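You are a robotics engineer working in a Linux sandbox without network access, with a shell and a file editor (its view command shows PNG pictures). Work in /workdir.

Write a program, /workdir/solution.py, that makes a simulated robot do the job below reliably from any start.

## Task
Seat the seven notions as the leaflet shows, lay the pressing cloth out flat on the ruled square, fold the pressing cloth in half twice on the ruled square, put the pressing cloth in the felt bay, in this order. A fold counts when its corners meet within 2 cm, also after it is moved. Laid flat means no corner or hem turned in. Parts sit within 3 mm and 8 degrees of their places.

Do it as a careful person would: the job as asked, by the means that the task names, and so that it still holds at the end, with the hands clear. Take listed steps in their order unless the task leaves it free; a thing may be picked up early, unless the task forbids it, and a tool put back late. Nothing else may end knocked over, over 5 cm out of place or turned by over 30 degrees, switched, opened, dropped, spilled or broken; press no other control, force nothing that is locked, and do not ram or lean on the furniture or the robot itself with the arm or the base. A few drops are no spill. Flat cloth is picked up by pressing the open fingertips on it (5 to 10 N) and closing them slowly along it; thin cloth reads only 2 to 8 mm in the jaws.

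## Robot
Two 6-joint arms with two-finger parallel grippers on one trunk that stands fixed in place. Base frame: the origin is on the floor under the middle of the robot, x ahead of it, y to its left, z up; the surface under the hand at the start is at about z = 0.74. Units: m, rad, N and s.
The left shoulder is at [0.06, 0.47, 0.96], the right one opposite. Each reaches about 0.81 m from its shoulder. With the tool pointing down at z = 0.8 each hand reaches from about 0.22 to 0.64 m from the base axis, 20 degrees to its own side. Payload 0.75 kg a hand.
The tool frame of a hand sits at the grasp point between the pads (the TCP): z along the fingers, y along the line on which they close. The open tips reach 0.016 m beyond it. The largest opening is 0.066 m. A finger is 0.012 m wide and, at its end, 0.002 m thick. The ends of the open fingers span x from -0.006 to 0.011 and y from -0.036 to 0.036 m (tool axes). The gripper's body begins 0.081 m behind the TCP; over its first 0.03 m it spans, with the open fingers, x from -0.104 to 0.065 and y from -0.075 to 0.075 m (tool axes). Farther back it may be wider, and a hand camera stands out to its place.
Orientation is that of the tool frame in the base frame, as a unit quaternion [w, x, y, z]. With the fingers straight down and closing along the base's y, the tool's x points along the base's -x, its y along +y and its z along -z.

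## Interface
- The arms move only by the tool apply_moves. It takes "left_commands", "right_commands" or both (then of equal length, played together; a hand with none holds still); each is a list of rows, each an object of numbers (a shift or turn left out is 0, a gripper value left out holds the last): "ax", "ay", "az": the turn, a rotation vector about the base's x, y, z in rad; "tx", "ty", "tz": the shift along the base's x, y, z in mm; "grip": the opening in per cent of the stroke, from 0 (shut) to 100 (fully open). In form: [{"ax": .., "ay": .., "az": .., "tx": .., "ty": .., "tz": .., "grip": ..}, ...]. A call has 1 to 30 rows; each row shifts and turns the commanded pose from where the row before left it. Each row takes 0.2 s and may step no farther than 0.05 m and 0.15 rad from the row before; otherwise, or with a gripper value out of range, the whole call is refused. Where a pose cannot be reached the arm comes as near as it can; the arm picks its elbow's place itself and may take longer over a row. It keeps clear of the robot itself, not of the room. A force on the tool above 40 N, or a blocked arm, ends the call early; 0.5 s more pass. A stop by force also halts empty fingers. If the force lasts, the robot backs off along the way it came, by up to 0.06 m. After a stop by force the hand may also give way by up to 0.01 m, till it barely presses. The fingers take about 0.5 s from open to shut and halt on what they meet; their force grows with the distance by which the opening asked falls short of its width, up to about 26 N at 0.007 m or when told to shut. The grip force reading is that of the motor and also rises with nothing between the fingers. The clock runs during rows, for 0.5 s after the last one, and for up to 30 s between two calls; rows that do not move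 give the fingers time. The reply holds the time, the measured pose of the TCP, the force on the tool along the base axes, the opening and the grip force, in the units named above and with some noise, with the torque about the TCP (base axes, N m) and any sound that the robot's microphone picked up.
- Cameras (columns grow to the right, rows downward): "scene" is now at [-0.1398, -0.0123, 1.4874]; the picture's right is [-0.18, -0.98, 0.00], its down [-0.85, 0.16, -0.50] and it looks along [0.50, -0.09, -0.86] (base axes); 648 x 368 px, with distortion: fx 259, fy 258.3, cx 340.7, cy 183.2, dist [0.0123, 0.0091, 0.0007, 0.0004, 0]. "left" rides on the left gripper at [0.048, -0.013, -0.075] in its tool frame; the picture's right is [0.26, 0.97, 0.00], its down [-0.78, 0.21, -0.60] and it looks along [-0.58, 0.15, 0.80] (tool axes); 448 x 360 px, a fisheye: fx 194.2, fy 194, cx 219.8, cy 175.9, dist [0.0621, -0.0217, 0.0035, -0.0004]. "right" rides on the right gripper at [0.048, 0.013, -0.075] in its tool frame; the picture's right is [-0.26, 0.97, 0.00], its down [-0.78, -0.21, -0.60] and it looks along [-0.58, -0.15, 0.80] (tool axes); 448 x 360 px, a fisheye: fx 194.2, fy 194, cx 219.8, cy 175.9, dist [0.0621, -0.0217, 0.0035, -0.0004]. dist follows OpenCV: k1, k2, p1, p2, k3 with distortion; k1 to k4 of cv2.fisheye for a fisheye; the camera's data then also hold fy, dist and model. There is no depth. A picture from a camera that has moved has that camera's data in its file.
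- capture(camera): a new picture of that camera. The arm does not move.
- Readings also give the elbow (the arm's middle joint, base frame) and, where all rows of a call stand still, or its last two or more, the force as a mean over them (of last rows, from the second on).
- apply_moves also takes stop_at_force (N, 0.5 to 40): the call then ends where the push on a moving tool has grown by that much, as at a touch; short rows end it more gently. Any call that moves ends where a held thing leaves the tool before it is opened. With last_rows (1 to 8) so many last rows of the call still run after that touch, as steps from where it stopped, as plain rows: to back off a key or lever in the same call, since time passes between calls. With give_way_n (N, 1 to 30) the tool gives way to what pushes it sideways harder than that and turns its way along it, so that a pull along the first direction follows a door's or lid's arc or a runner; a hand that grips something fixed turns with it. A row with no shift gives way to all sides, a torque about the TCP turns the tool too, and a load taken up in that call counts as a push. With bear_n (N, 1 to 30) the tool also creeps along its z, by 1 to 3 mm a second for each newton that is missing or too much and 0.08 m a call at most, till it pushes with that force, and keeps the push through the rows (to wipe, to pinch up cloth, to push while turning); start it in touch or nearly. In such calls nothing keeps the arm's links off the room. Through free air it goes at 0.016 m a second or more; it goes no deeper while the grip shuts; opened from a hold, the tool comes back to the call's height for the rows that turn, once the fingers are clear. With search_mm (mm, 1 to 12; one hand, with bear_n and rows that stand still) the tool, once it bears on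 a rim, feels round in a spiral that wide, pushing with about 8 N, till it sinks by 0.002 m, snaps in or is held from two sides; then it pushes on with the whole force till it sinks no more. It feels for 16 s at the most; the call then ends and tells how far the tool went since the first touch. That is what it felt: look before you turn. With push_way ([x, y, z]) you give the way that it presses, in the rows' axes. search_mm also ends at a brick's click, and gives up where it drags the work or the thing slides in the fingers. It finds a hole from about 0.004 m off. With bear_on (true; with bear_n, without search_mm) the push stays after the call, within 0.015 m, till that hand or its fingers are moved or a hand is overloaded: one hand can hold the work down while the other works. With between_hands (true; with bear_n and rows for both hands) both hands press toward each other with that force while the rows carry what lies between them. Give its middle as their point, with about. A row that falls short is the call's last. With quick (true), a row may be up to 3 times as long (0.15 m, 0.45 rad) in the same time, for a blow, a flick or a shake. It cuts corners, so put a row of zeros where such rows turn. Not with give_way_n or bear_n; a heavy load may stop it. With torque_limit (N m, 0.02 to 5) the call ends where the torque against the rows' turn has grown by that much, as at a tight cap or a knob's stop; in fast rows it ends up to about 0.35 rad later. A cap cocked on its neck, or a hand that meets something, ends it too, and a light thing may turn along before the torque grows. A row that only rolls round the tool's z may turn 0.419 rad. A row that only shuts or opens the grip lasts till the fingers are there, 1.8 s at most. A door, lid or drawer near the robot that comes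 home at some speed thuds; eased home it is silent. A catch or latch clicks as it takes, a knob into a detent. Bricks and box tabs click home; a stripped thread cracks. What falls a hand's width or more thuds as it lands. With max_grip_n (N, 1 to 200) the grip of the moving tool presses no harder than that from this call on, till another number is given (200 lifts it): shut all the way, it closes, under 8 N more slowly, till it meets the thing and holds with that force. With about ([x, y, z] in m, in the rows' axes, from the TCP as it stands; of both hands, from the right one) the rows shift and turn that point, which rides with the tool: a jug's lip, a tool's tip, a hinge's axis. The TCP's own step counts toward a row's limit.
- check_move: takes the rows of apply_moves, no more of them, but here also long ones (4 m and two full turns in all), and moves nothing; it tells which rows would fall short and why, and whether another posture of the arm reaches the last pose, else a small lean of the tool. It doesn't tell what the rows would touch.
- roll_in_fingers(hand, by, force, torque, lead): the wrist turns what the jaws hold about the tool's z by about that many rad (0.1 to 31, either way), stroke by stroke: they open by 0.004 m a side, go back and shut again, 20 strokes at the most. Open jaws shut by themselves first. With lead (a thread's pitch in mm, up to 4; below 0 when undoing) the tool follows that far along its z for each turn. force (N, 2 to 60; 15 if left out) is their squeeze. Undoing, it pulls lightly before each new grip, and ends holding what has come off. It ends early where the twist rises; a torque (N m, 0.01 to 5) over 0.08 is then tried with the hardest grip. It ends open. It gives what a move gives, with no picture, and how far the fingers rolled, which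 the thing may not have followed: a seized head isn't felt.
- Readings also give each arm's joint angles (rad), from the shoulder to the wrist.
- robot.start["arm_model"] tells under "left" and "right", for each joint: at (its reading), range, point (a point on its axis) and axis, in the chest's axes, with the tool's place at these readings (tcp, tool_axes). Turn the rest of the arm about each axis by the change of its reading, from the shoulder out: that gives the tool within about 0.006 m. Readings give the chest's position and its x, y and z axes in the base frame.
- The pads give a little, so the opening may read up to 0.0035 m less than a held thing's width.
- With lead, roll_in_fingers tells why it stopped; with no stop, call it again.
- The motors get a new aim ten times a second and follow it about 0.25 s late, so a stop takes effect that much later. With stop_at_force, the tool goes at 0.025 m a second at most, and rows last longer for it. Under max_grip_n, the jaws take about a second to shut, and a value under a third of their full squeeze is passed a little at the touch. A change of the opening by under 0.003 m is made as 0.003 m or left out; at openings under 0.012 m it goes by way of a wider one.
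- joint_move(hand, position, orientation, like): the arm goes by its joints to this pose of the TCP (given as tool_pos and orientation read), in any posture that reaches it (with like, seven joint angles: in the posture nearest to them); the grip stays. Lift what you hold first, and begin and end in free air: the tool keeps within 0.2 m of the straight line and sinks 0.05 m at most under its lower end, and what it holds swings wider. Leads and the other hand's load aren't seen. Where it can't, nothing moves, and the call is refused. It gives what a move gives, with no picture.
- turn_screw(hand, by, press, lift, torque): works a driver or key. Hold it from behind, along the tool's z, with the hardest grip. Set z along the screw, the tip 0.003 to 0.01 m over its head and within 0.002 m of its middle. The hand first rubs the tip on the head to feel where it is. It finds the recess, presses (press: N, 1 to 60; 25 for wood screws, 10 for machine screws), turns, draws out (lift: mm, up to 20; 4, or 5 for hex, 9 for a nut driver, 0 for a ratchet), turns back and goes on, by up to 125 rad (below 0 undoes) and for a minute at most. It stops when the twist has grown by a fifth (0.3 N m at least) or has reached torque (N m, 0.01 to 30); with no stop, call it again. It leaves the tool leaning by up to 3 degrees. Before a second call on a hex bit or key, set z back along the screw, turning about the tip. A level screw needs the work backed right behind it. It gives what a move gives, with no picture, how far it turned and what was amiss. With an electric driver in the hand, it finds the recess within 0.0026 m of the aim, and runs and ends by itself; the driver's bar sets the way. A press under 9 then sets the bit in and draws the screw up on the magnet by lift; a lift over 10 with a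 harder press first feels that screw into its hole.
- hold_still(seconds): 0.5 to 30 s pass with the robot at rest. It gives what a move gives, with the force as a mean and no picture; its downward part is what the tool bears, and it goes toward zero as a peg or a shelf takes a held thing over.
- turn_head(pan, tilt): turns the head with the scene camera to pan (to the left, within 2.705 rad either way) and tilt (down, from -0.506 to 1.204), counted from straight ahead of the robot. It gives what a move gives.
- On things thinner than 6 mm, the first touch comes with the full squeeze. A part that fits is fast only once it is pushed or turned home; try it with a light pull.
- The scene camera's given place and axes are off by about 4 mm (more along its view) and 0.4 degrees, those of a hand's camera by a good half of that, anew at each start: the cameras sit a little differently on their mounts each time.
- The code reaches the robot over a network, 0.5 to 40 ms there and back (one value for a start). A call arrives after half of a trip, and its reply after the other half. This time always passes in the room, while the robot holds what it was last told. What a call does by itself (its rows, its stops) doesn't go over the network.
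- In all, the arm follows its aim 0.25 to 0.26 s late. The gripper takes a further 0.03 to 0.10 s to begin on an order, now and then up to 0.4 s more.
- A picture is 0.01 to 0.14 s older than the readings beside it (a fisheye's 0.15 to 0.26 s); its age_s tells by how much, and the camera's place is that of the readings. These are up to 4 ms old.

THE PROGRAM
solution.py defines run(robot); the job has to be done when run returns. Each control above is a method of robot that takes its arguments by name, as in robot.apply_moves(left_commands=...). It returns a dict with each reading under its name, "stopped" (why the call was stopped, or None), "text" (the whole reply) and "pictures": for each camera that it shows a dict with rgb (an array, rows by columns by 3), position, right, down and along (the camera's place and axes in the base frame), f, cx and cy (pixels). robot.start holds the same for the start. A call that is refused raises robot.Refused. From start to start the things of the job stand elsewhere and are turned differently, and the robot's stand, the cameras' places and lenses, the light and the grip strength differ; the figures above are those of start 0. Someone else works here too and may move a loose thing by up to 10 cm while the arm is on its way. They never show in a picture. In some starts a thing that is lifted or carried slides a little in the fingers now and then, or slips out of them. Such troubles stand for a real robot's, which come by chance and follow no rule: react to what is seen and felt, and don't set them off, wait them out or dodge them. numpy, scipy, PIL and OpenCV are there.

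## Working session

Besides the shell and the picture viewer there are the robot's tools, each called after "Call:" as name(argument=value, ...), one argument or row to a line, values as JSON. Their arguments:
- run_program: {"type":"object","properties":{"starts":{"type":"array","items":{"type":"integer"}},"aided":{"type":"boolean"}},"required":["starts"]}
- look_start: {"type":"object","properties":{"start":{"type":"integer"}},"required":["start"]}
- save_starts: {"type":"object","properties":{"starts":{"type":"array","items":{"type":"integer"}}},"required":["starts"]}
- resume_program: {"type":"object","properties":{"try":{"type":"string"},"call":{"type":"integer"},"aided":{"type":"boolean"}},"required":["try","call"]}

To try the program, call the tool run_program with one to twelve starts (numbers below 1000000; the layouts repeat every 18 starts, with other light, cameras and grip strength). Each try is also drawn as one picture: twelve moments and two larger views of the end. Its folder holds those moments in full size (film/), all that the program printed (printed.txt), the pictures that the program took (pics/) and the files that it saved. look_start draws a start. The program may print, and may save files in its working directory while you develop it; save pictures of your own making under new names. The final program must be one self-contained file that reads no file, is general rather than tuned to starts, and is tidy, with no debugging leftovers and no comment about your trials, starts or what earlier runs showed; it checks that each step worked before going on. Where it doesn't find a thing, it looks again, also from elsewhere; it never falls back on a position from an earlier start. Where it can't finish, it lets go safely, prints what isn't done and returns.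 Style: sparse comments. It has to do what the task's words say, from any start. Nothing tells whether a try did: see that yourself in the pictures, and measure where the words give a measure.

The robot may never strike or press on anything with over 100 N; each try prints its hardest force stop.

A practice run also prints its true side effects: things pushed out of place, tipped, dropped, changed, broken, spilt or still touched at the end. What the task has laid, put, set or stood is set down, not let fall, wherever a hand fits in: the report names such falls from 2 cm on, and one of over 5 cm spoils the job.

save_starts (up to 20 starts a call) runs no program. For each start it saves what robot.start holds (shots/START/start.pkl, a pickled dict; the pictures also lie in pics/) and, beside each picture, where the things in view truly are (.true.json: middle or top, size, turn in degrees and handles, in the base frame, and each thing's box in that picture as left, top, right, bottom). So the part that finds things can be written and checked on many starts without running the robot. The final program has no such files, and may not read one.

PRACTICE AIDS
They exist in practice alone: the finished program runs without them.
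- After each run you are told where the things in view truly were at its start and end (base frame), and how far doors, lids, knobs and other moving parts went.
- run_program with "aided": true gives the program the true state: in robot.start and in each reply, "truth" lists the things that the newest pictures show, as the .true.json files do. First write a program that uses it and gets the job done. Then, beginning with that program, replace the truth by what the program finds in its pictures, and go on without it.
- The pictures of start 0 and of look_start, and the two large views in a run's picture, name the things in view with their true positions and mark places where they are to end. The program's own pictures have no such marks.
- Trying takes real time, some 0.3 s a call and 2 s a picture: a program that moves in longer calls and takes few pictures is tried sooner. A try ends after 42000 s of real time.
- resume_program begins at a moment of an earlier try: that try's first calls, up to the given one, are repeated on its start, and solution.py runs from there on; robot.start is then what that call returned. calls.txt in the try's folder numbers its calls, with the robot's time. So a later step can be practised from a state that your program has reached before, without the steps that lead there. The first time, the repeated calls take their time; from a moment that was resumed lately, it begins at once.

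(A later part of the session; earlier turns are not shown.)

Call:
resume_program(
  try="016_start3",
  call=66,
  aided=true,
)

```text
start 3: the program ran to its end; ended at 200 s after 46 calls; force stops 0; side effects: none; picture: runs/022_start3/film.png
truly, at the start (base frame, m): blue cotton reel middle [0.334, 0.115, 0.764], turned -46.0 degrees; red cotton reel middle [0.315, 0.236, 0.764], turned -20.0 degrees; black cotton reel middle [0.345, 0.179, 0.764], turned -22.0 degrees; tailors thimble middle [0.392, 0.263, 0.755], turned -48.0 degrees; round tape measure middle [0.455, 0.065, 0.751], turned -150.0 degrees; little pincushion middle [0.266, 0.125, 0.763], turned 104.0 degrees; chalk pen middle [0.252, 0.062, 0.776], turned -48.0 degrees; pressing cloth middle [0.52, 0.241, 0.756], its own corners [[0.473, 0.346, 0.741], [0.46, 0.2, 0.74], [0.578, 0.187, 0.741], [0.589, 0.336, 0.741]], 30% lying open; ruled square top [0.4, -0.18, 0.74], turned -90.0 degrees; felt bay top [0.475, -0.515, 0.748], turned -90.0 degrees; pink notions tray middle [0.312, 0.165, 0.746], turned -90.0 degrees; leaflet middle [0.701, -0.163, 0.873], turned -93.0 degrees; wooden fitting tray middle [0.41, -0.515, 0.758], turned -90.0 degrees
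truly, at the end (base frame, m): blue cotton reel middle [0.334, 0.115, 0.764], turned -46.0 degrees; red cotton reel middle [0.315, 0.236, 0.764], turned -20.0 degrees; black cotton reel middle [0.345, 0.179, 0.764], turned -22.0 degrees; tailors thimble middle [0.392, 0.263, 0.755], turned -48.0 degrees; round tape measure middle [0.433, 0.043, 0.751], turned -173.0 degrees; little pincushion middle [0.266, 0.125, 0.763], turned 104.0 degrees; chalk pen middle [0.252, 0.062, 0.776], turned -48.0 degrees; pressing cloth middle [0.394, -0.192, 0.744], its own corners [[0.547, -0.042, 0.753], [0.264, -0.07, 0.76], [0.265, -0.298, 0.744], [0.536, -0.323, 0.741]], 90% lying open; ruled square top [0.4, -0.18, 0.74], turned -90.0 degrees; felt bay top [0.475, -0.515, 0.748], turned -90.0 degrees; wooden fitting tray middle [0.41, -0.515, 0.758], turned -90.0 degrees; pink notions tray middle [0.312, 0.165, 0.746], turned -90.0 degrees
[((0, 0), np.float64(0.35), array([ 48., 182.])), ((0, 1), np.float64(0.42), array([164., -40.]))]
14 pinch left [ 45. 161.   2.] yaw -96 lean 15 drift [ 2.  0. 19.] w 0.0014 True
26 pinch right [141. -35.   2.] yaw -7 lean 23 drift [-3.  0. 15.] w 0.0017 True
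took True 1
== call 28 t 161.2 took
32 hang [[-160, 143, 326], [-197, 114, 61], [-155, -132, 62], [-165, -134, 300]] 0.14 1.066 [0.0014, 0.0017]
34 mid [[-160, 144, 299], [-198, 114, 35], [-153, -131, 36], [-165, -133, 273]] 0.14 1.039 [0.0014, 0.0017]
36 mid [[-83, 145, 250], [-153, 107, 1], [-120, -108, 1], [-85, -133, 224]] 0.21 0.99 [0.0014, 0.0017]
38 mid [[10, 144, 159], [-139, 103, 19], [-129, -107, 1], [6, -135, 138]] 0.47 0.899 [0.0014, 0.0017]
40 mid [[116, 147, 44], [-137, 108, 20], [-130, -109, 7], [117, -134, 23]] 0.82 0.784 [0.0014, 0.0017]
42 mid [[132, 147, 20], [-136, 110, 20], [-135, -118, 5], [132, -135, 0]] 0.87 0.761 [0.0014, 0.0017]
46 laid [[147, 138, 13], [-136, 110, 20], [-135, -118, 4], [136, -143, 1]] 0.9 0.761 [0.0303, 0.0296]
== call 46 t 199.8 laid
```

```bash
cd /workdir && python3 cs.py 022
```

```text
(no output)
```

View /workdir/view/a.png

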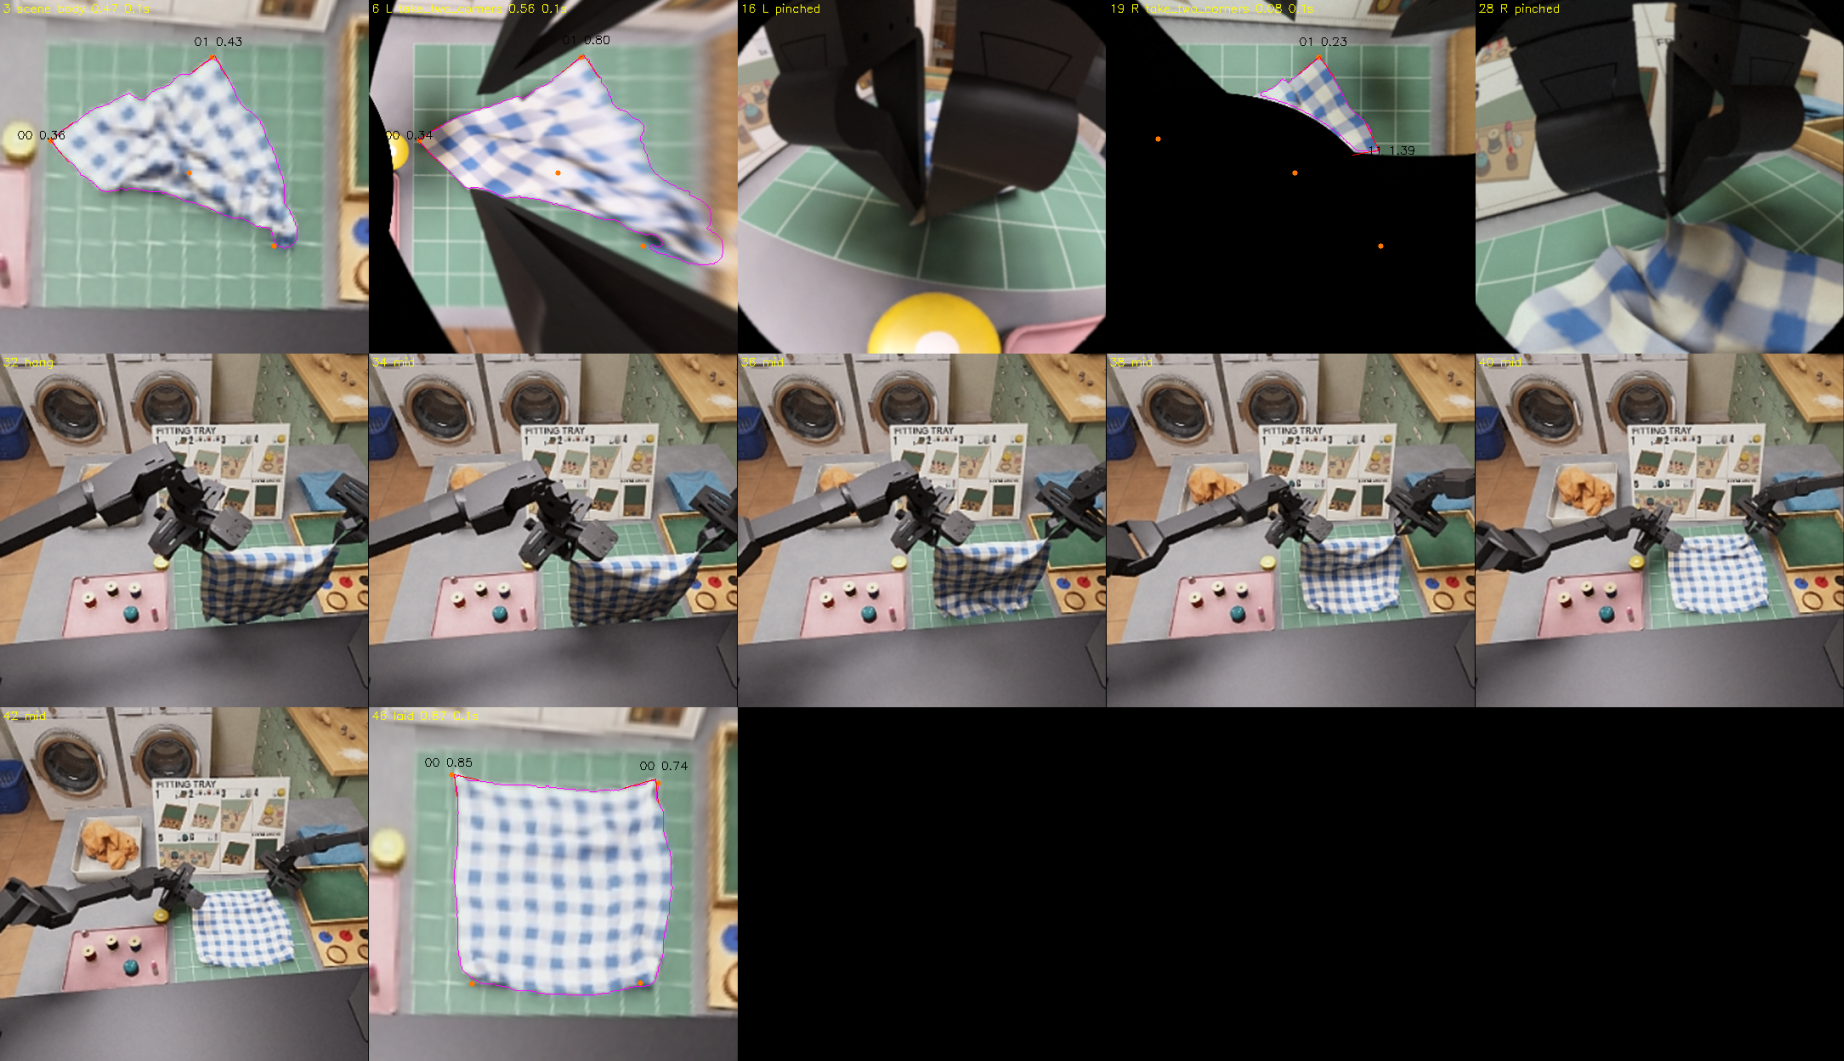

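View /workdir/runs/022_start3/film.png

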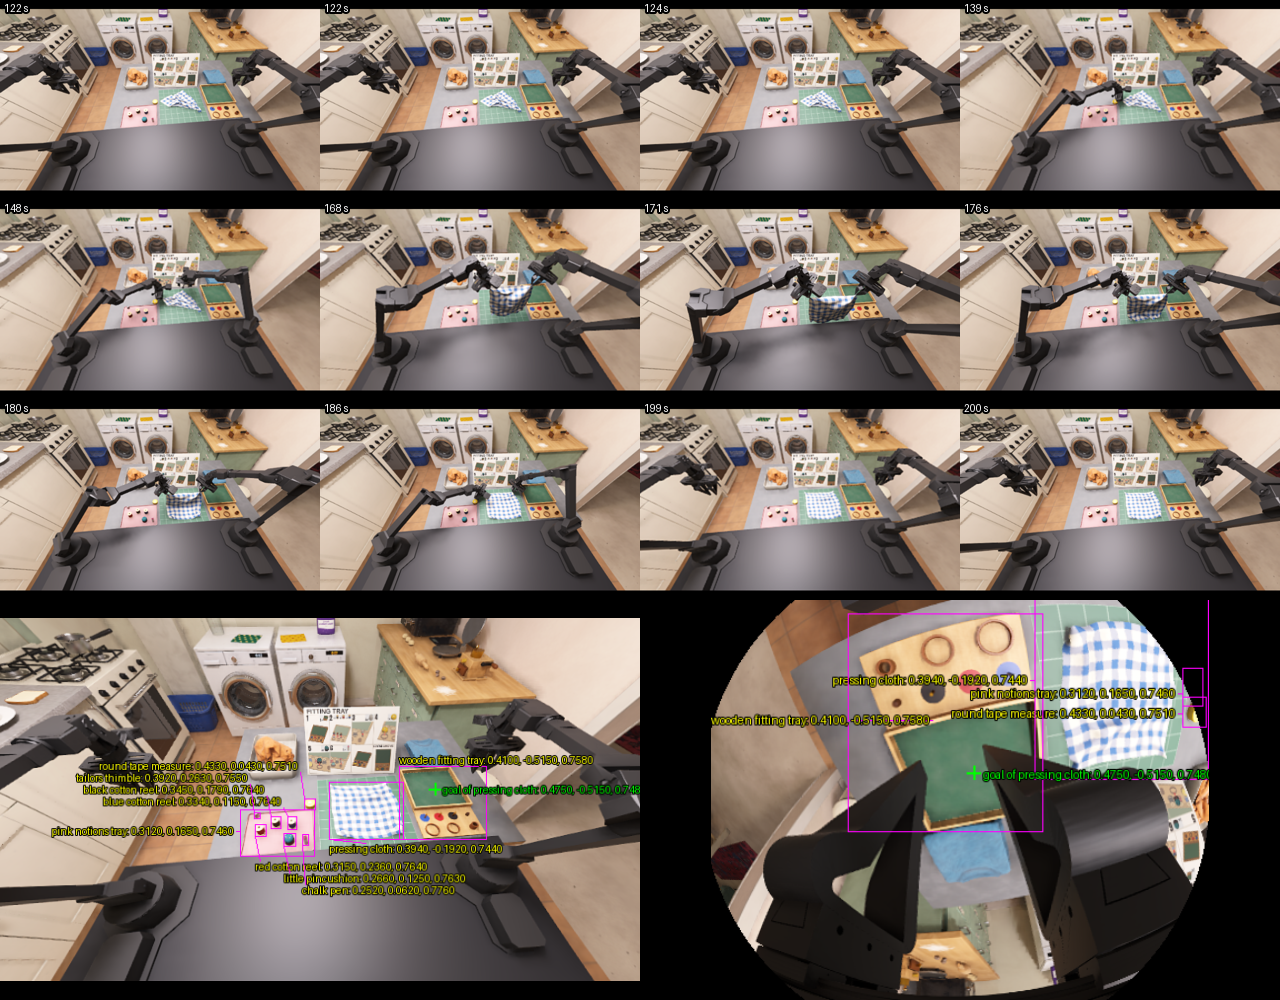

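```bash
cd /workdir && python3 - <<'E'
from dev import *
V=[v for v in views('022') if v.tag in('hang','mid','laid')]
ims=[]
for v in V:
    S=5; im=big(v.rgb[150:290,290:430],S)
    t=v.truth['pressing cloth']; off=v.mat.p-v.truth['ruled square']['top']
    dots(im,v.project(np.array(t['own_corners'])+off)-[290,150],S,r=3)
    ims.append(label(im,v.call))
show('a',montage([ims[i] for i in (0,2,3,4,5,6)],3,0.85))
E
```

```text
(no output)
```

View /workdir/view/a.png

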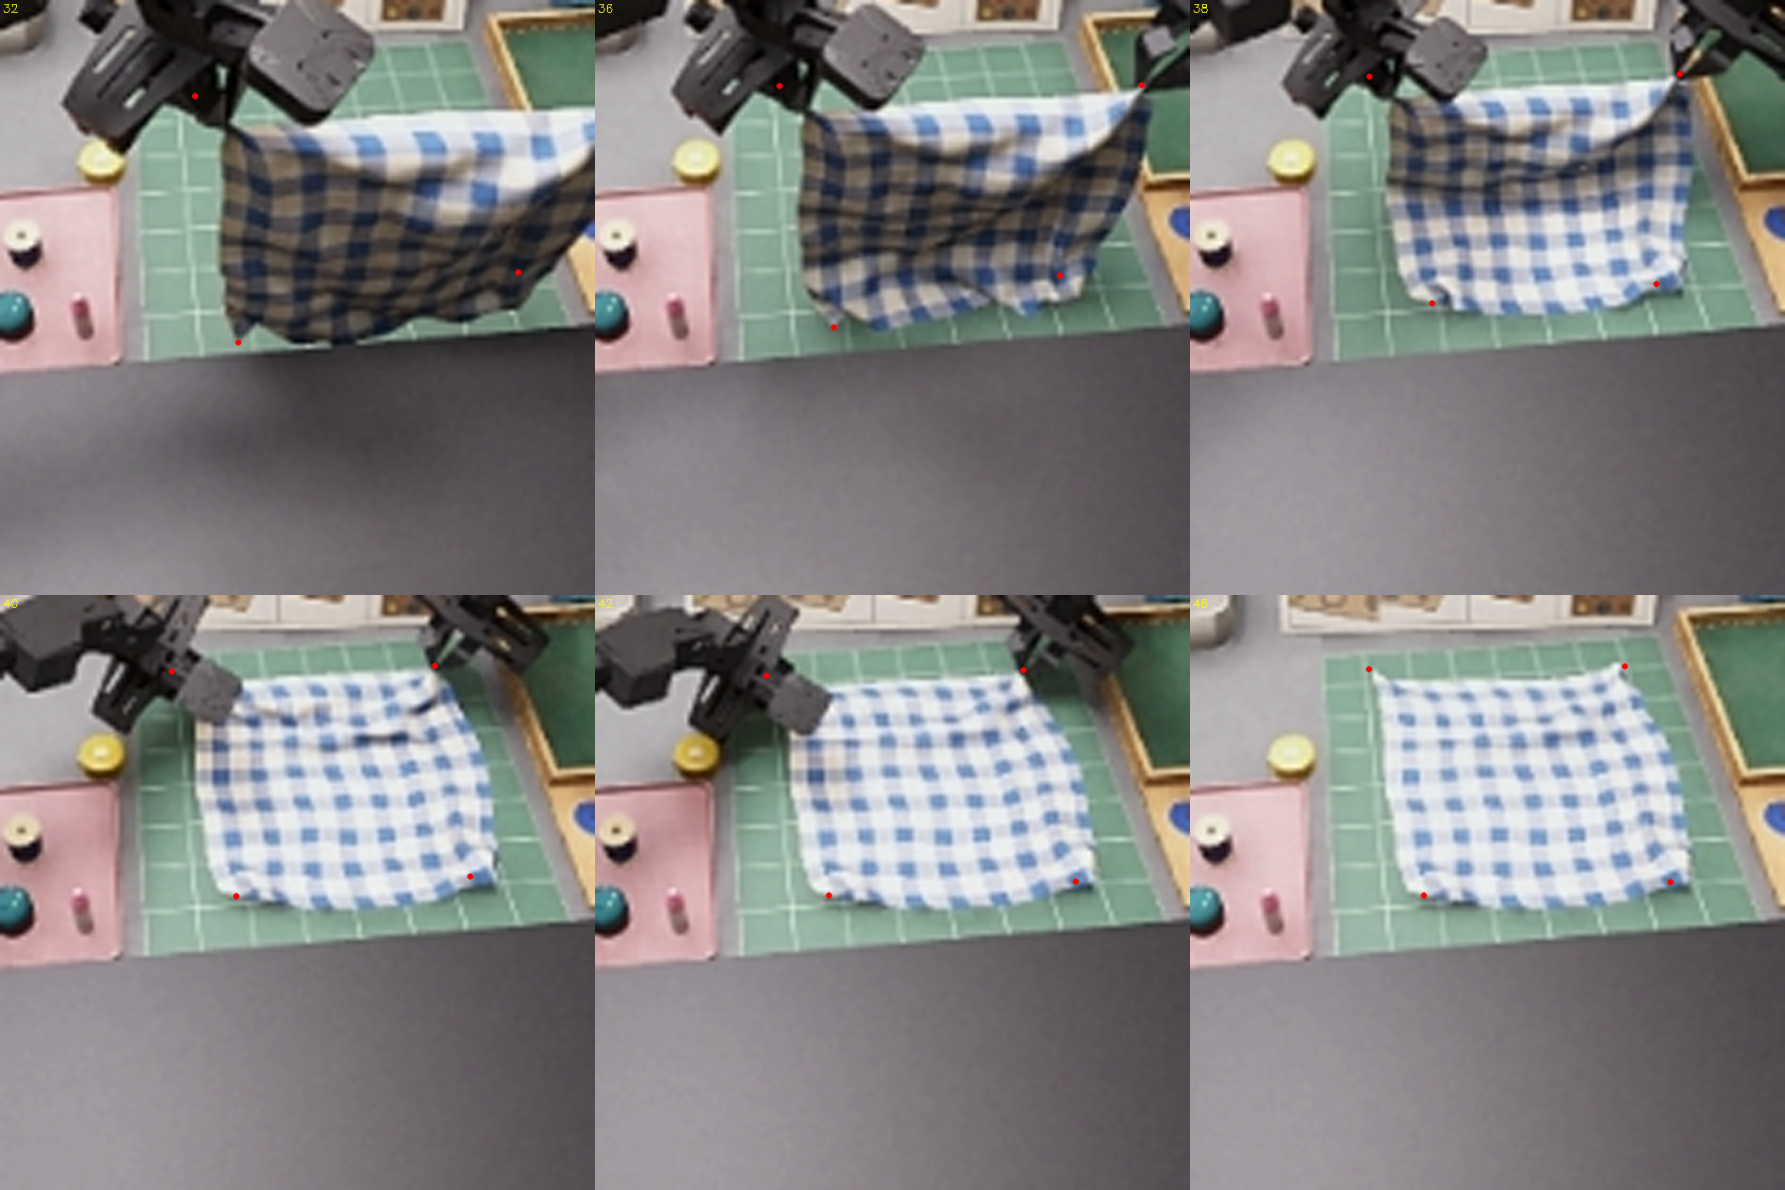

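```bash
cd /workdir && sed -n '1,3p;90,100p' runs/022_start3/calls.txt | cut -c1-150
cat > e14.py <<'E'
def shake(rig,vec,n=3):
    rows=[]
    for k in range(n): rows+=[vec,-vec]
    rows=[dict(tx=float(r[0]),ty=float(r[1]),tz=float(r[2])) for r in rows]
    rig.take(rig.robot.apply_moves(left_commands=rows,right_commands=rows,quick=True))
    rig.pause(2.0)
def body(robot):
    rig,L,R=resume(robot); rig.way=1; L.twist=0; R.twist=0
    rig.move({a:a.pose.shifted([0.12,0,0.06]) for a in rig.arms},0.02); rig.pause(2); DEV('hang'); mark(rig,'hang')
    for v in ([50,0,0],[100,0,0],[0,0,80],[140,0,0]):
        shake(rig,np.array(v,float)); DEV('hang')
    for k in range(2):
        rig.pause(10); DEV('hang')
E
./x.sh e14.py 022_start3
```

```text
1 3.8 s apply_moves
2 5.0 s turn_head
3 6.0 s hold_still
90 153.7 s apply_moves
91 158.2 s apply_moves
92 160.2 s apply_moves
93 161.2 s hold_still
94 161.3 s capture
95 168.1 s apply_moves
96 169.8 s apply_moves
97 171.3 s hold_still
98 171.4 s capture
99 173.4 s apply_moves
100 173.4 s capture
```

Call:
resume_program(
  try="022_start3",
  call=98,
  aided=true,
)

```text
start 3: the program ran to its end; ended at 213 s after 20 calls; force stops 0; side effects: visit cloth is still touched; picture: runs/023_start3/film.png
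truly, at the start (base frame, m): blue cotton reel middle [0.334, 0.115, 0.764], turned -46.0 degrees; red cotton reel middle [0.315, 0.236, 0.764], turned -20.0 degrees; black cotton reel middle [0.345, 0.179, 0.764], turned -22.0 degrees; tailors thimble middle [0.392, 0.263, 0.755], turned -48.0 degrees; round tape measure middle [0.455, 0.065, 0.751], turned -150.0 degrees; little pincushion middle [0.266, 0.125, 0.763], turned 104.0 degrees; chalk pen middle [0.252, 0.062, 0.776], turned -48.0 degrees; pressing cloth middle [0.52, 0.241, 0.756], its own corners [[0.473, 0.346, 0.741], [0.46, 0.2, 0.74], [0.578, 0.187, 0.741], [0.589, 0.336, 0.741]], 30% lying open; ruled square top [0.4, -0.18, 0.74], turned -90.0 degrees; felt bay top [0.475, -0.515, 0.748], turned -90.0 degrees; pink notions tray middle [0.312, 0.165, 0.746], turned -90.0 degrees; leaflet middle [0.701, -0.163, 0.873], turned -93.0 degrees; wooden fitting tray middle [0.41, -0.515, 0.758], turned -90.0 degrees
truly, at the end (base frame, m): blue cotton reel middle [0.334, 0.115, 0.764], turned -46.0 degrees; red cotton reel middle [0.315, 0.236, 0.764], turned -20.0 degrees; black cotton reel middle [0.345, 0.179, 0.764], turned -22.0 degrees; tailors thimble middle [0.392, 0.263, 0.755], turned -48.0 degrees; round tape measure middle [0.433, 0.043, 0.751], turned -173.0 degrees; little pincushion middle [0.266, 0.125, 0.763], turned 104.0 degrees; chalk pen middle [0.252, 0.062, 0.776], turned -48.0 degrees; pressing cloth middle [0.411, -0.163, 1.001], its own corners [[0.358, 0.0, 1.025], [0.385, -0.165, 0.82], [0.437, -0.262, 0.931], [0.458, -0.205, 1.156]], 16% lying open; ruled square top [0.4, -0.18, 0.74], turned -90.0 degrees; felt bay top [0.475, -0.515, 0.748], turned -90.0 degrees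; pink notions tray middle [0.312, 0.165, 0.746], turned -90.0 degrees; leaflet middle [0.701, -0.163, 0.873], turned -93.0 degrees
4 hang [[-87, 172, 274], [-131, 36, 36], [-15, -126, 129], [-63, -97, 352]] 0.15 1.115 [0.0014, 0.0014]
== call 4 t 176.9 hang
   [call 5 stop] None ['left hand out of reach, approached as far as the arm can: row 1 (row 1: the arm is stretched; short by 0.038 m and 0.0 rad)']
7 hang [[-66, 173, 274], [-91, 42, 34], [-26, -145, 121], [-16, -90, 349]] 0.15 1.113 [0.0014, 0.0014]
   [call 8 stop] stopped in row 2 (right hand): the arm was blocked; the commanded pose is now the measured one ['left hand out of reach, approached as far as the arm can: row 1 (row 1: the arm is stretched; short by 0.098 m and 0.0 rad)']
10 hang [[-45, 183, 274], [-49, 73, 28], [59, -95, 108], [56, -49, 337]] 0.16 1.102 [0.0014, 0.0014]
   [call 11 stop] None ['left hand out of reach, approached as far as the arm can: row 1 (row 1: the arm is stretched; short by 0.079 m and 0.0 rad)']
13 hang [[-43, 179, 284], [-27, 10, 80], [21, -88, 191], [45, -31, 416]] 0.17 1.181 [0.0014, 0.0014]
   [call 14 stop] None ['left hand out of reach, approached as far as the arm can: row 1 (row 1: the arm is stretched; short by 0.137 m and 0.0 rad)', 'right hand out of reach, approached as far as the arm can: row 1 (row 1: joint 5 at its end (1 is at the shoulder); short by 0.124 m and 0.0 rad)']
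16 hang [[-42, 179, 284], [-17, 12, 81], [36, -82, 192], [57, -24, 417]] 0.16 1.182 [0.0014, 0.0014]
18 hang [[-42, 179, 285], [-15, 14, 80], [37, -82, 192], [57, -25, 417]] 0.16 1.182 [0.0014, 0.0014]
20 hang [[-42, 180, 285], [-15, 15, 80], [37, -82, 191], [58, -25, 416]] 0.16 1.181 [0.0014, 0.0014]
```

```bash
cd /workdir && cat > zs.py <<'E'
from dev import *
# zoomed scene views: zs.py RUNS [slice] [cols]
V=[v for r in sys.argv[1].split(',') for v in views(r) if not v.fisheye and not v.tag.startswith('scene')]
if len(sys.argv)>2: V=eval('V['+sys.argv[2]+']')
ims=[]
for v in V:
    t=v.truth['pressing cloth']; off=v.mat.p-v.truth['ruled square']['top']
    uv=v.project(np.array(t['own_corners'])+off); c=((uv.max(0)+uv.min(0))/2).astype(int); r=int(max(60,np.ptp(uv,axis=0).max()/2+15))
    o=np.maximum(c-r,0); S=460/(2*r); im=big(v.rgb[o[1]:o[1]+2*r,o[0]:o[0]+2*r],S)
    dots(im,uv-o,S,r=2.5)
    ims.append(label(im,f'{v.call} {v.tag} {t["lies_open"]}'))
show('a',montage(ims,int(sys.argv[3]) if len(sys.argv)>3 else 4,1.0))
E
python3 zs.py 023 0:4
```

```text
(no output)
```

View /workdir/view/a.png

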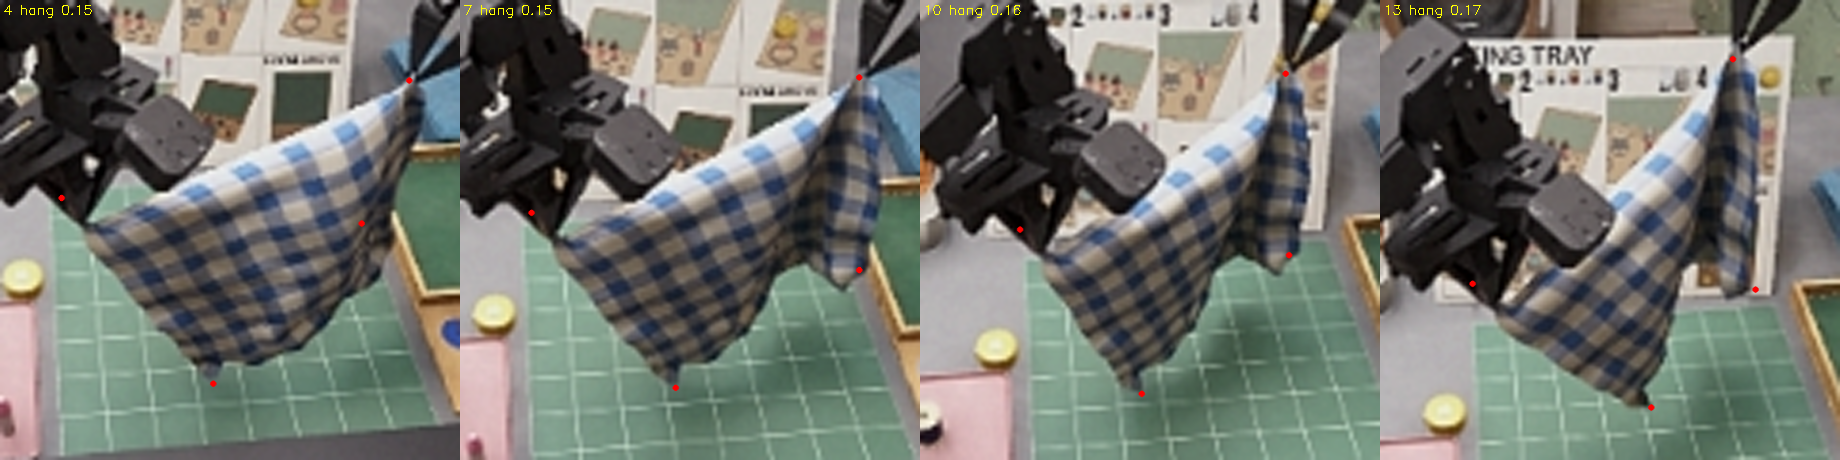

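```bash
cd /workdir && cat > e15.py <<'E'
def tip_pose(arm,p,yaw=None,margin=0.0):
    lean=arm.lean_to_reach(p+UP*TIP,REACH-margin)
    R=tool_axes(arm.outward(p) if yaw is None else yaw,lean)
    return Pose(p-R@[0.001,0,TIP]+UP*0.005*np.sin(length(lean)),R)
def put(rig,arm,pose,load,width=0.0):
    rig.move({arm:[arm.pose.shifted(UP*np.clip(0.82-arm.pose.p[2],0,1)),pose.shifted(UP*0.06),pose.shifted(UP*0.012)]},0.03,{arm:width})
    rig.settle({arm:pose.shifted(UP*0.012)},0.002,3)
    rig.play({arm:[pose.shifted(UP*z) for z in (0.008,0.004,0.001,0,0)]},loads=np.array([0,0,0,0.5,1])*load)
def closeup(rig,arm,p,tag):
    pose=arm.over(at_height(p,0.82)-0.02*heading(arm.outward(p)))
    rig.go(arm,[arm.pose.shifted(UP*np.clip(0.82-arm.pose.p[2],0,1)),pose],width=OPENING,within=0.01); v=look_on_mat(rig,arm); LOG[-1]['tag']=tag; LOG[-1]['spot']=p
def wipe(rig,arm,a,b,load,width=0.0,yaw=None):
    put(rig,arm,tip_pose(arm,a,yaw),load,width)
    n=int(length(b-a)/0.006)
    f=[]
    ok=rig.play({arm:[tip_pose(arm,p,yaw) for p in np.linspace(a,b,n)]},loads=load)
    print('wipe',ok,(1e3*(arm.pose.p-tip_pose(arm,b,yaw).p)).round(1),arm.force)
    rig.move({arm:arm.pose.shifted(UP*0.05)},0.02)
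def body(robot):
    rig,L,R=resume(robot); m=rig.mat
    for arm,other in ((R,L),(L,R)):
        s=arm.side
        c=m([-0.14,s*0.135,0])
        closeup(rig,arm,c,'before')
        put(rig,other,tip_pose(other,m([0.08,-s*0.08,0])),8)
        for k in range(2):
            wipe(rig,arm,m([-0.07,s*0.07,0]),m([-0.175,s*0.175,0]),2+2*k); DEV('mid')
            closeup(rig,arm,c,'after')
        rig.move({other:other.pose.shifted(UP*0.05)},0.02)
        rig.park(L,R); DEV('laid')
    mark(rig,'wiped')
E
./x.sh e15.py 022_start3
cat > cu.py <<'E'
from dev import *
V=[v for r in sys.argv[1].split(',') for v in views(r) if hasattr(v,'spot') or v.tag.startswith('laid')]
if len(sys.argv)>2: V=eval('V['+sys.argv[2]+']')
ims=[]
for v in V:
    t=v.truth['pressing cloth']; off=v.mat.p-v.truth['ruled square']['top']
    c,r=(v.spot,0.08) if hasattr(v,'spot') else (v.mat.p,0.21)
    P=Plan(c[0]+np.array([-r,r]),c[1]+np.array([-r,r]),r/200); im=np.clip(P.draw(v)[::-1,::-1],0,255).astype(np.uint8).copy()
    dots(im,np.array(im.shape[1::-1])-1-P.index(v.on_level(v.project(np.array(t['own_corners'])+off),TABLE)),1,r=2.5)
    ims.append(label(im,f'{v.call} {v.tag} {t["lies_open"]}'))
show('a',montage(ims,int(sys.argv[3]) if len(sys.argv)>3 else 4,1.0))
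E
```

```text
(no output)
```

Call:
resume_program(
  try="022_start3",
  call=112,
  aided=true,
)

```text
start 3: the program ran to its end; ended at 306 s after 63 calls; force stops 0; side effects: none; picture: runs/024_start3/film.png
truly, at the start (base frame, m): blue cotton reel middle [0.334, 0.115, 0.764], turned -46.0 degrees; red cotton reel middle [0.315, 0.236, 0.764], turned -20.0 degrees; black cotton reel middle [0.345, 0.179, 0.764], turned -22.0 degrees; tailors thimble middle [0.392, 0.263, 0.755], turned -48.0 degrees; round tape measure middle [0.455, 0.065, 0.751], turned -150.0 degrees; little pincushion middle [0.266, 0.125, 0.763], turned 104.0 degrees; chalk pen middle [0.252, 0.062, 0.776], turned -48.0 degrees; pressing cloth middle [0.52, 0.241, 0.756], its own corners [[0.473, 0.346, 0.741], [0.46, 0.2, 0.74], [0.578, 0.187, 0.741], [0.589, 0.336, 0.741]], 30% lying open; ruled square top [0.4, -0.18, 0.74], turned -90.0 degrees; felt bay top [0.475, -0.515, 0.748], turned -90.0 degrees; pink notions tray middle [0.312, 0.165, 0.746], turned -90.0 degrees; leaflet middle [0.701, -0.163, 0.873], turned -93.0 degrees; wooden fitting tray middle [0.41, -0.515, 0.758], turned -90.0 degrees
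truly, at the end (base frame, m): blue cotton reel middle [0.334, 0.115, 0.764], turned -46.0 degrees; red cotton reel middle [0.315, 0.236, 0.764], turned -20.0 degrees; black cotton reel middle [0.345, 0.179, 0.764], turned -22.0 degrees; tailors thimble middle [0.392, 0.263, 0.755], turned -48.0 degrees; round tape measure middle [0.433, 0.043, 0.751], turned -173.0 degrees; little pincushion middle [0.266, 0.125, 0.763], turned 104.0 degrees; chalk pen middle [0.252, 0.062, 0.776], turned -48.0 degrees; pressing cloth middle [0.364, -0.168, 0.742], its own corners [[0.519, -0.04, 0.75], [0.24, -0.016, 0.761], [0.232, -0.247, 0.743], [0.495, -0.325, 0.741]], 90% lying open; ruled square top [0.4, -0.18, 0.74], turned -90.0 degrees; felt bay top [0.475, -0.515, 0.748], turned -90.0 degrees; wooden fitting tray middle [0.41, -0.515, 0.758], turned -90.0 degrees; pink notions tray middle [0.312, 0.165, 0.746], turned -90.0 degrees
   [call 14 stop] None ["right hand out of reach, approached as far as the arm can: row 24 (row 24: the arm would meet the robot's body; short by 0.005 m and 0.0 rad)"]
wipe False [4.5 4.3 2.3] [ 3.5  5.3 -6. ]
16 mid [[148, 138, 8], [-132, 101, 22], [-161, -114, 1], [117, -148, 1]] 0.85 0.768 [0.0, 0.0]
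   [call 24 stop] None ["right hand out of reach, approached as far as the arm can: row 24 (row 24: the arm would meet the robot's body; short by 0.006 m and 0.0 rad)"]
wipe False [4.9 3.4 0.6] [ 5.9  4.  -4.3]
26 mid [[149, 136, 12], [-132, 110, 22], [-142, -116, 1], [98, -149, 1]] 0.83 0.772 [0.0, 0.0]
32 laid [[150, 137, 10], [-132, 110, 22], [-142, -116, 1], [98, -149, 1]] 0.83 0.772 [0.0, 0.066]
   [call 47 stop] None ["left hand out of reach, approached as far as the arm can: row 20 (row 20: the arm would meet the robot's body; short by 0.005 m and 0.0 rad)"]
wipe False [ 28.  -22.2   2.9] [  6.8 -13.2   1.3]
49 mid [[114, 137, 11], [-161, 163, 21], [-172, -69, 1], [94, -148, 1]] 0.89 0.761 [0.0, 0.0]
   [call 55 stop] None ["left hand out of reach, approached as far as the arm can: row 19 (row 19: the arm would meet the robot's body; short by 0.007 m and 0.0 rad)"]
wipe False [ 37.9 -28.8   3.1] [  8.4 -14.3   4.3]
57 mid [[119, 140, 10], [-161, 164, 21], [-168, -67, 3], [95, -144, 1]] 0.9 0.761 [0.0, 0.0]
63 laid [[119, 140, 10], [-160, 164, 21], [-168, -67, 3], [95, -145, 1]] 0.9 0.761 [0.066, 0.0]
== call 63 t 306.4 wiped
```

```bash
cd /workdir && python3 cu.py 024
```

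```text
(no output)
```

View /workdir/view/a.png

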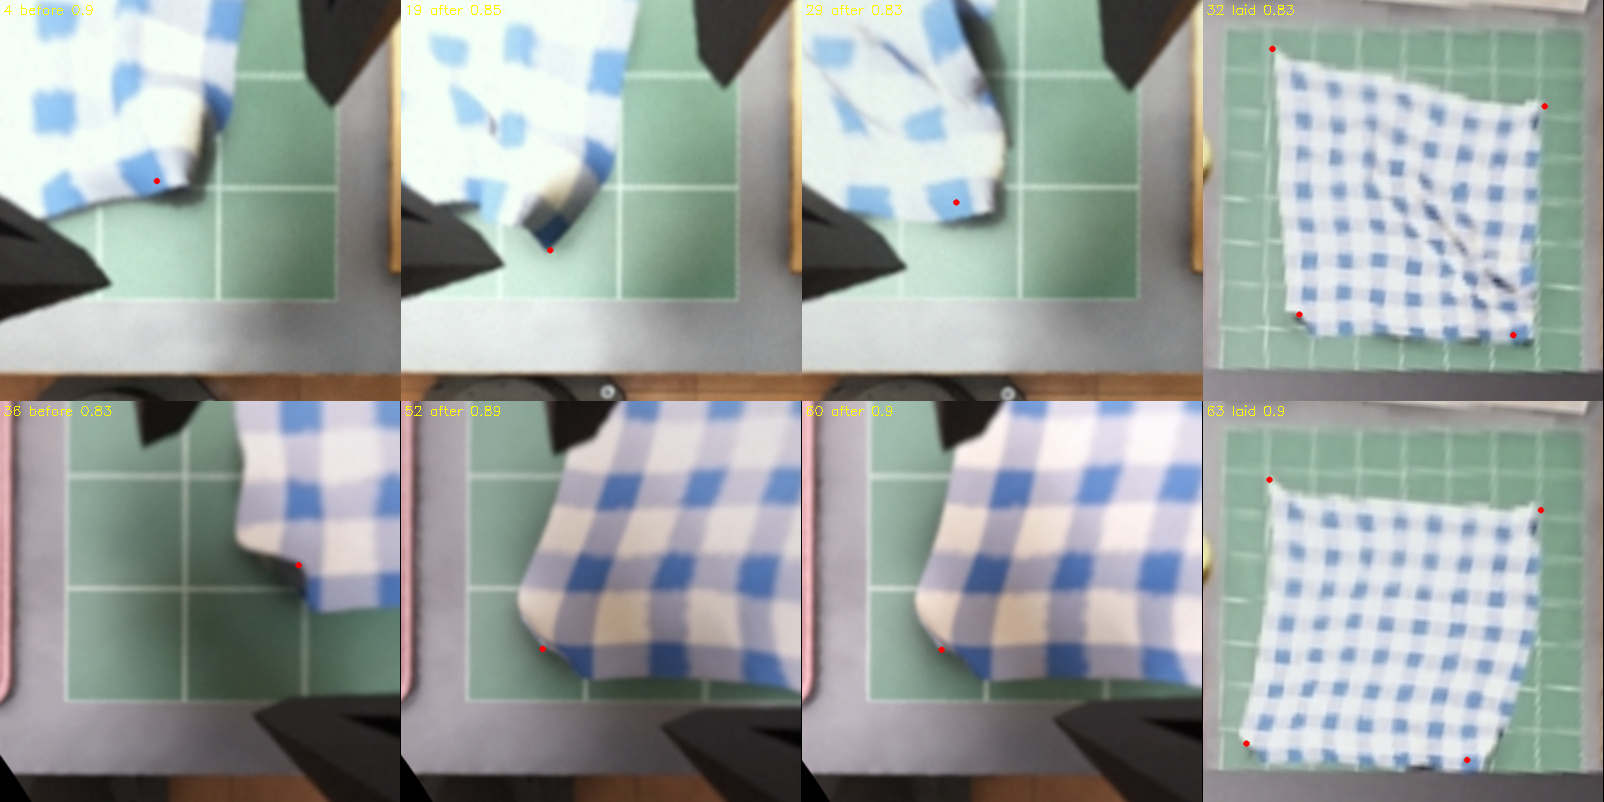

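```bash
cd /workdir && cat >> common.py <<'E'
def tip_pose(arm,p,yaw=None,margin=0.0):
    lean=arm.lean_to_reach(p+UP*TIP,REACH-margin)
    R=tool_axes(arm.outward(p) if yaw is None else yaw,lean)
    return Pose(p-R@[0.001,0,TIP]+UP*0.005*np.sin(length(lean)),R)
def put(rig,arm,pose,load,width=0.0):
    rig.move({arm:[arm.pose.shifted(UP*np.clip(0.82-arm.pose.p[2],0,1)),pose.shifted(UP*0.06),pose.shifted(UP*0.025)]},0.03,{arm:width})
    rig.settle({arm:pose.shifted(UP*0.025)},0.002,3)
    rig.play({arm:[pose.shifted(UP*z) for z in (0.018,0.01,0.004,0.001,0,0)]},loads=np.array([0,0,0,0,0.5,1])*load)
def closeup(rig,arm,p,tag):
    pose=arm.over(at_height(p,0.82)-0.02*heading(arm.outward(p)))
    rig.go(arm,[arm.pose.shifted(UP*np.clip(0.82-arm.pose.p[2],0,1)),pose],width=OPENING,within=0.01); v=look_on_mat(rig,arm); LOG[-1]['tag']=tag; LOG[-1]['spot']=p
    t=SPY.truth['pressing cloth']; C=(1e3*(np.array(t['own_corners'])-SPY.truth['ruled square']['top'])).round().astype(int)
    print(SPY.n,tag,C[np.argmin(length(C-1e3*rig.mat.local(p)))].tolist(),t['lies_open'])
def wipe(rig,arm,a,b,load,width=0.0,yaw=None):
    put(rig,arm,tip_pose(arm,a,yaw),load,width)
    n=int(length(b-a)/0.006)
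    ok=rig.play({arm:[tip_pose(arm,p,yaw) for p in np.linspace(a,b,n)]},loads=load)
    rig.move({arm:arm.pose.shifted(UP*0.05)},0.02)
def flick(rig,arm,a,out,yaw,load=4):
    put(rig,arm,tip_pose(arm,a,yaw),load,0.014)
    w=np.linspace(0.014,0.066,12)
    rig.play({arm:[tip_pose(arm,a+out*(x-0.014)/2,yaw) for x in w]},{arm:w},loads=load)
    rig.move({arm:arm.pose.shifted(UP*0.05)},0.02)
E
cat > e15.py <<'E'
def body(robot):
    rig,L,R=resume(robot); m=rig.mat
    c=m([-0.14,0.135,0])
    closeup(rig,L,c,'before')
    for k in range(2):
        flick(rig,L,m([-0.113-0.005*k,0.09+0.005*k,0]),unit([-1,1,0]),np.pi/4,4+3*k); closeup(rig,L,c,'flick')
    rig.park(L)
    c=m([-0.14,-0.135,0])
    wipe(rig,R,m([-0.11,-0.105,0]),m([-0.085,-0.08,0]),2); closeup(rig,R,c,'drag')
    wipe(rig,R,m([-0.085,-0.08,0]),m([-0.07,-0.065,0]),2); closeup(rig,R,c,'drag')
    rig.park(L,R); DEV('laid')
    mark(rig,'wiped')
E
./x.sh e15.py 022_start3
```

```text
(no output)
```

Call:
resume_program(
  try="022_start3",
  call=112,
  aided=true,
)

```text
start 3: the program ran to its end; ended at 286 s after 47 calls; force stops 1, the hardest at 46 N; side effects: none; picture: runs/025_start3/film.png
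truly, at the start (base frame, m): blue cotton reel middle [0.334, 0.115, 0.764], turned -46.0 degrees; red cotton reel middle [0.315, 0.236, 0.764], turned -20.0 degrees; black cotton reel middle [0.345, 0.179, 0.764], turned -22.0 degrees; tailors thimble middle [0.392, 0.263, 0.755], turned -48.0 degrees; round tape measure middle [0.455, 0.065, 0.751], turned -150.0 degrees; little pincushion middle [0.266, 0.125, 0.763], turned 104.0 degrees; chalk pen middle [0.252, 0.062, 0.776], turned -48.0 degrees; pressing cloth middle [0.52, 0.241, 0.756], its own corners [[0.473, 0.346, 0.741], [0.46, 0.2, 0.74], [0.578, 0.187, 0.741], [0.589, 0.336, 0.741]], 30% lying open; ruled square top [0.4, -0.18, 0.74], turned -90.0 degrees; felt bay top [0.475, -0.515, 0.748], turned -90.0 degrees; pink notions tray middle [0.312, 0.165, 0.746], turned -90.0 degrees; leaflet middle [0.701, -0.163, 0.873], turned -93.0 degrees; wooden fitting tray middle [0.41, -0.515, 0.758], turned -90.0 degrees
truly, at the end (base frame, m): blue cotton reel middle [0.334, 0.115, 0.764], turned -46.0 degrees; red cotton reel middle [0.315, 0.236, 0.764], turned -20.0 degrees; black cotton reel middle [0.345, 0.179, 0.764], turned -22.0 degrees; tailors thimble middle [0.392, 0.263, 0.755], turned -48.0 degrees; round tape measure middle [0.433, 0.043, 0.751], turned -173.0 degrees; little pincushion middle [0.266, 0.125, 0.763], turned 104.0 degrees; chalk pen middle [0.252, 0.062, 0.776], turned -48.0 degrees; pressing cloth middle [0.338, -0.125, 0.743], its own corners [[0.487, 0.032, 0.746], [0.202, 0.004, 0.762], [0.221, -0.263, 0.741], [0.487, -0.256, 0.741]], 95% lying open; ruled square top [0.4, -0.18, 0.74], turned -90.0 degrees; felt bay top [0.475, -0.515, 0.748], turned -90.0 degrees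; wooden fitting tray middle [0.41, -0.515, 0.758], turned -90.0 degrees; pink notions tray middle [0.312, 0.165, 0.746], turned -90.0 degrees
5 before [-136, 110, 20] 0.9
15 flick [-166, 155, 22] 0.96
26 flick [-198, 190, 22] 0.97
   [call 32 stop] stopped in row 4 (right hand): the force on the tool passed its limit at 46 N (the readings are from after the stop); the commanded pose is now the measured one []
36 drag [-179, -83, 1] 0.97
45 drag [-179, -83, 1] 0.95
47 laid [[87, 212, 6], [-198, 184, 22], [-179, -83, 1], [87, -76, 1]] 0.95 0.762 [0.0656, 0.066]
== call 47 t 285.8 wiped
```

```bash
cd /workdir && python3 cu.py 025 : 3
```

```text
(no output)
```

View /workdir/view/a.png

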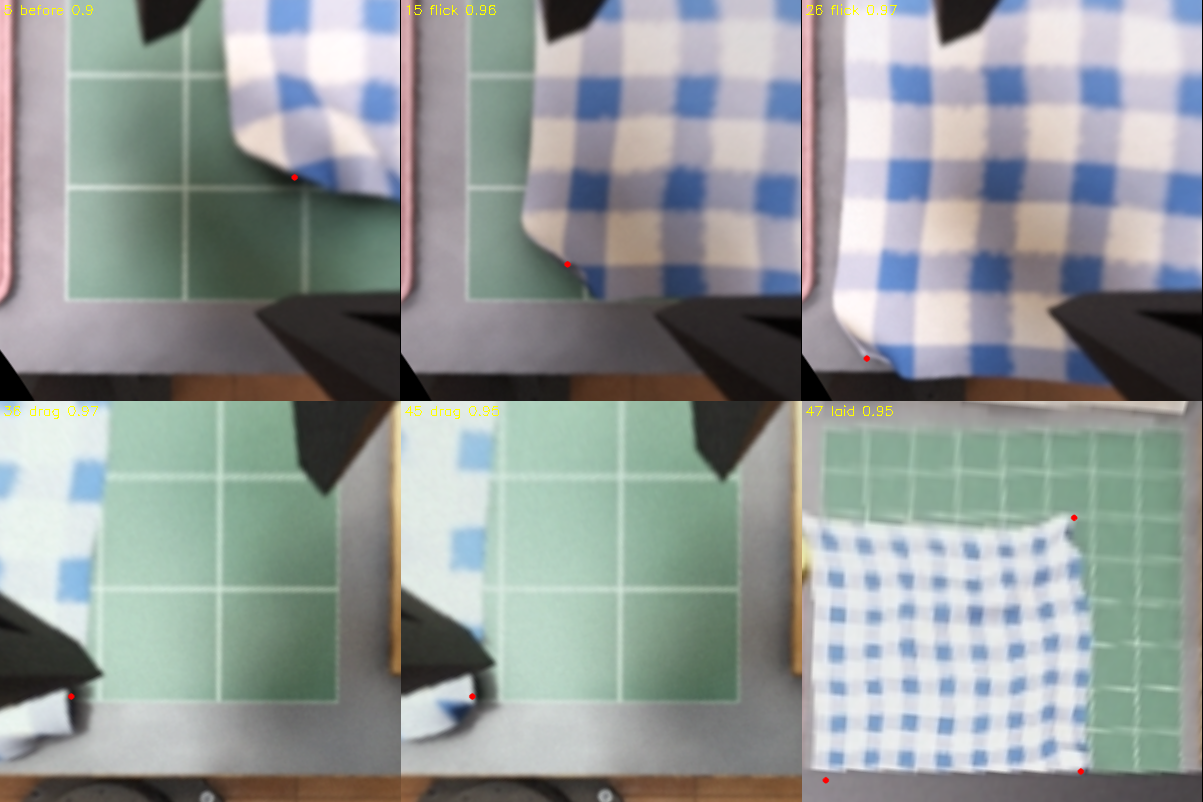

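```bash
cd /workdir && cat > e15.py <<'E'
def body(robot):
    rig,L,R=resume(robot); m=rig.mat
    c=m([-0.14,0.135,0])
    put(rig,R,tip_pose(R,m([-0.11,-0.09,0])),6)
    for k in range(2):
        a=m([-0.118,0.095,0.004]); b=m([-0.143,0.123,0.003])+k*0.006*unit([-1,1,0])
        put(rig,L,tip_pose(L,a),0)
        rig.move({L:tip_pose(L,b)},0.005); DEV('mid')
        rig.play({L:[tip_pose(L,at_height(b,TABLE))]*5},loads=np.array([2,4,7,7,7])); DEV('mid')
        rig.move({L:L.pose.shifted(UP*0.04)},0.01)
        closeup(rig,L,c,'pressed')
    rig.move({R:R.pose.shifted(UP*0.04)},0.01); rig.park(R)
    t=SPY.truth['pressing cloth']; tip=np.array(t['own_corners'][1])-SPY.truth['ruled square']['top']+m.p
    inward=unit([1,-1,0]); h=tip[2]-TABLE
    p=at_height(tip,TABLE)+inward*(0.022-0.7*h)
    pose=pinch_pose(L,p,bearing(inward),0.05,surroundings(rig))
    pinch(rig,{L:pose},0.05); DEV('mid')
    rig.move({L:L.pose.shifted(-UP*0.015)},0.01); rig.let_go([L],0.04); closeup(rig,L,c,'pinched')
    rig.park(L,R); DEV('laid')
    mark(rig,'wiped')
E
./x.sh e15.py 022_start3
```

```text
(no output)
```

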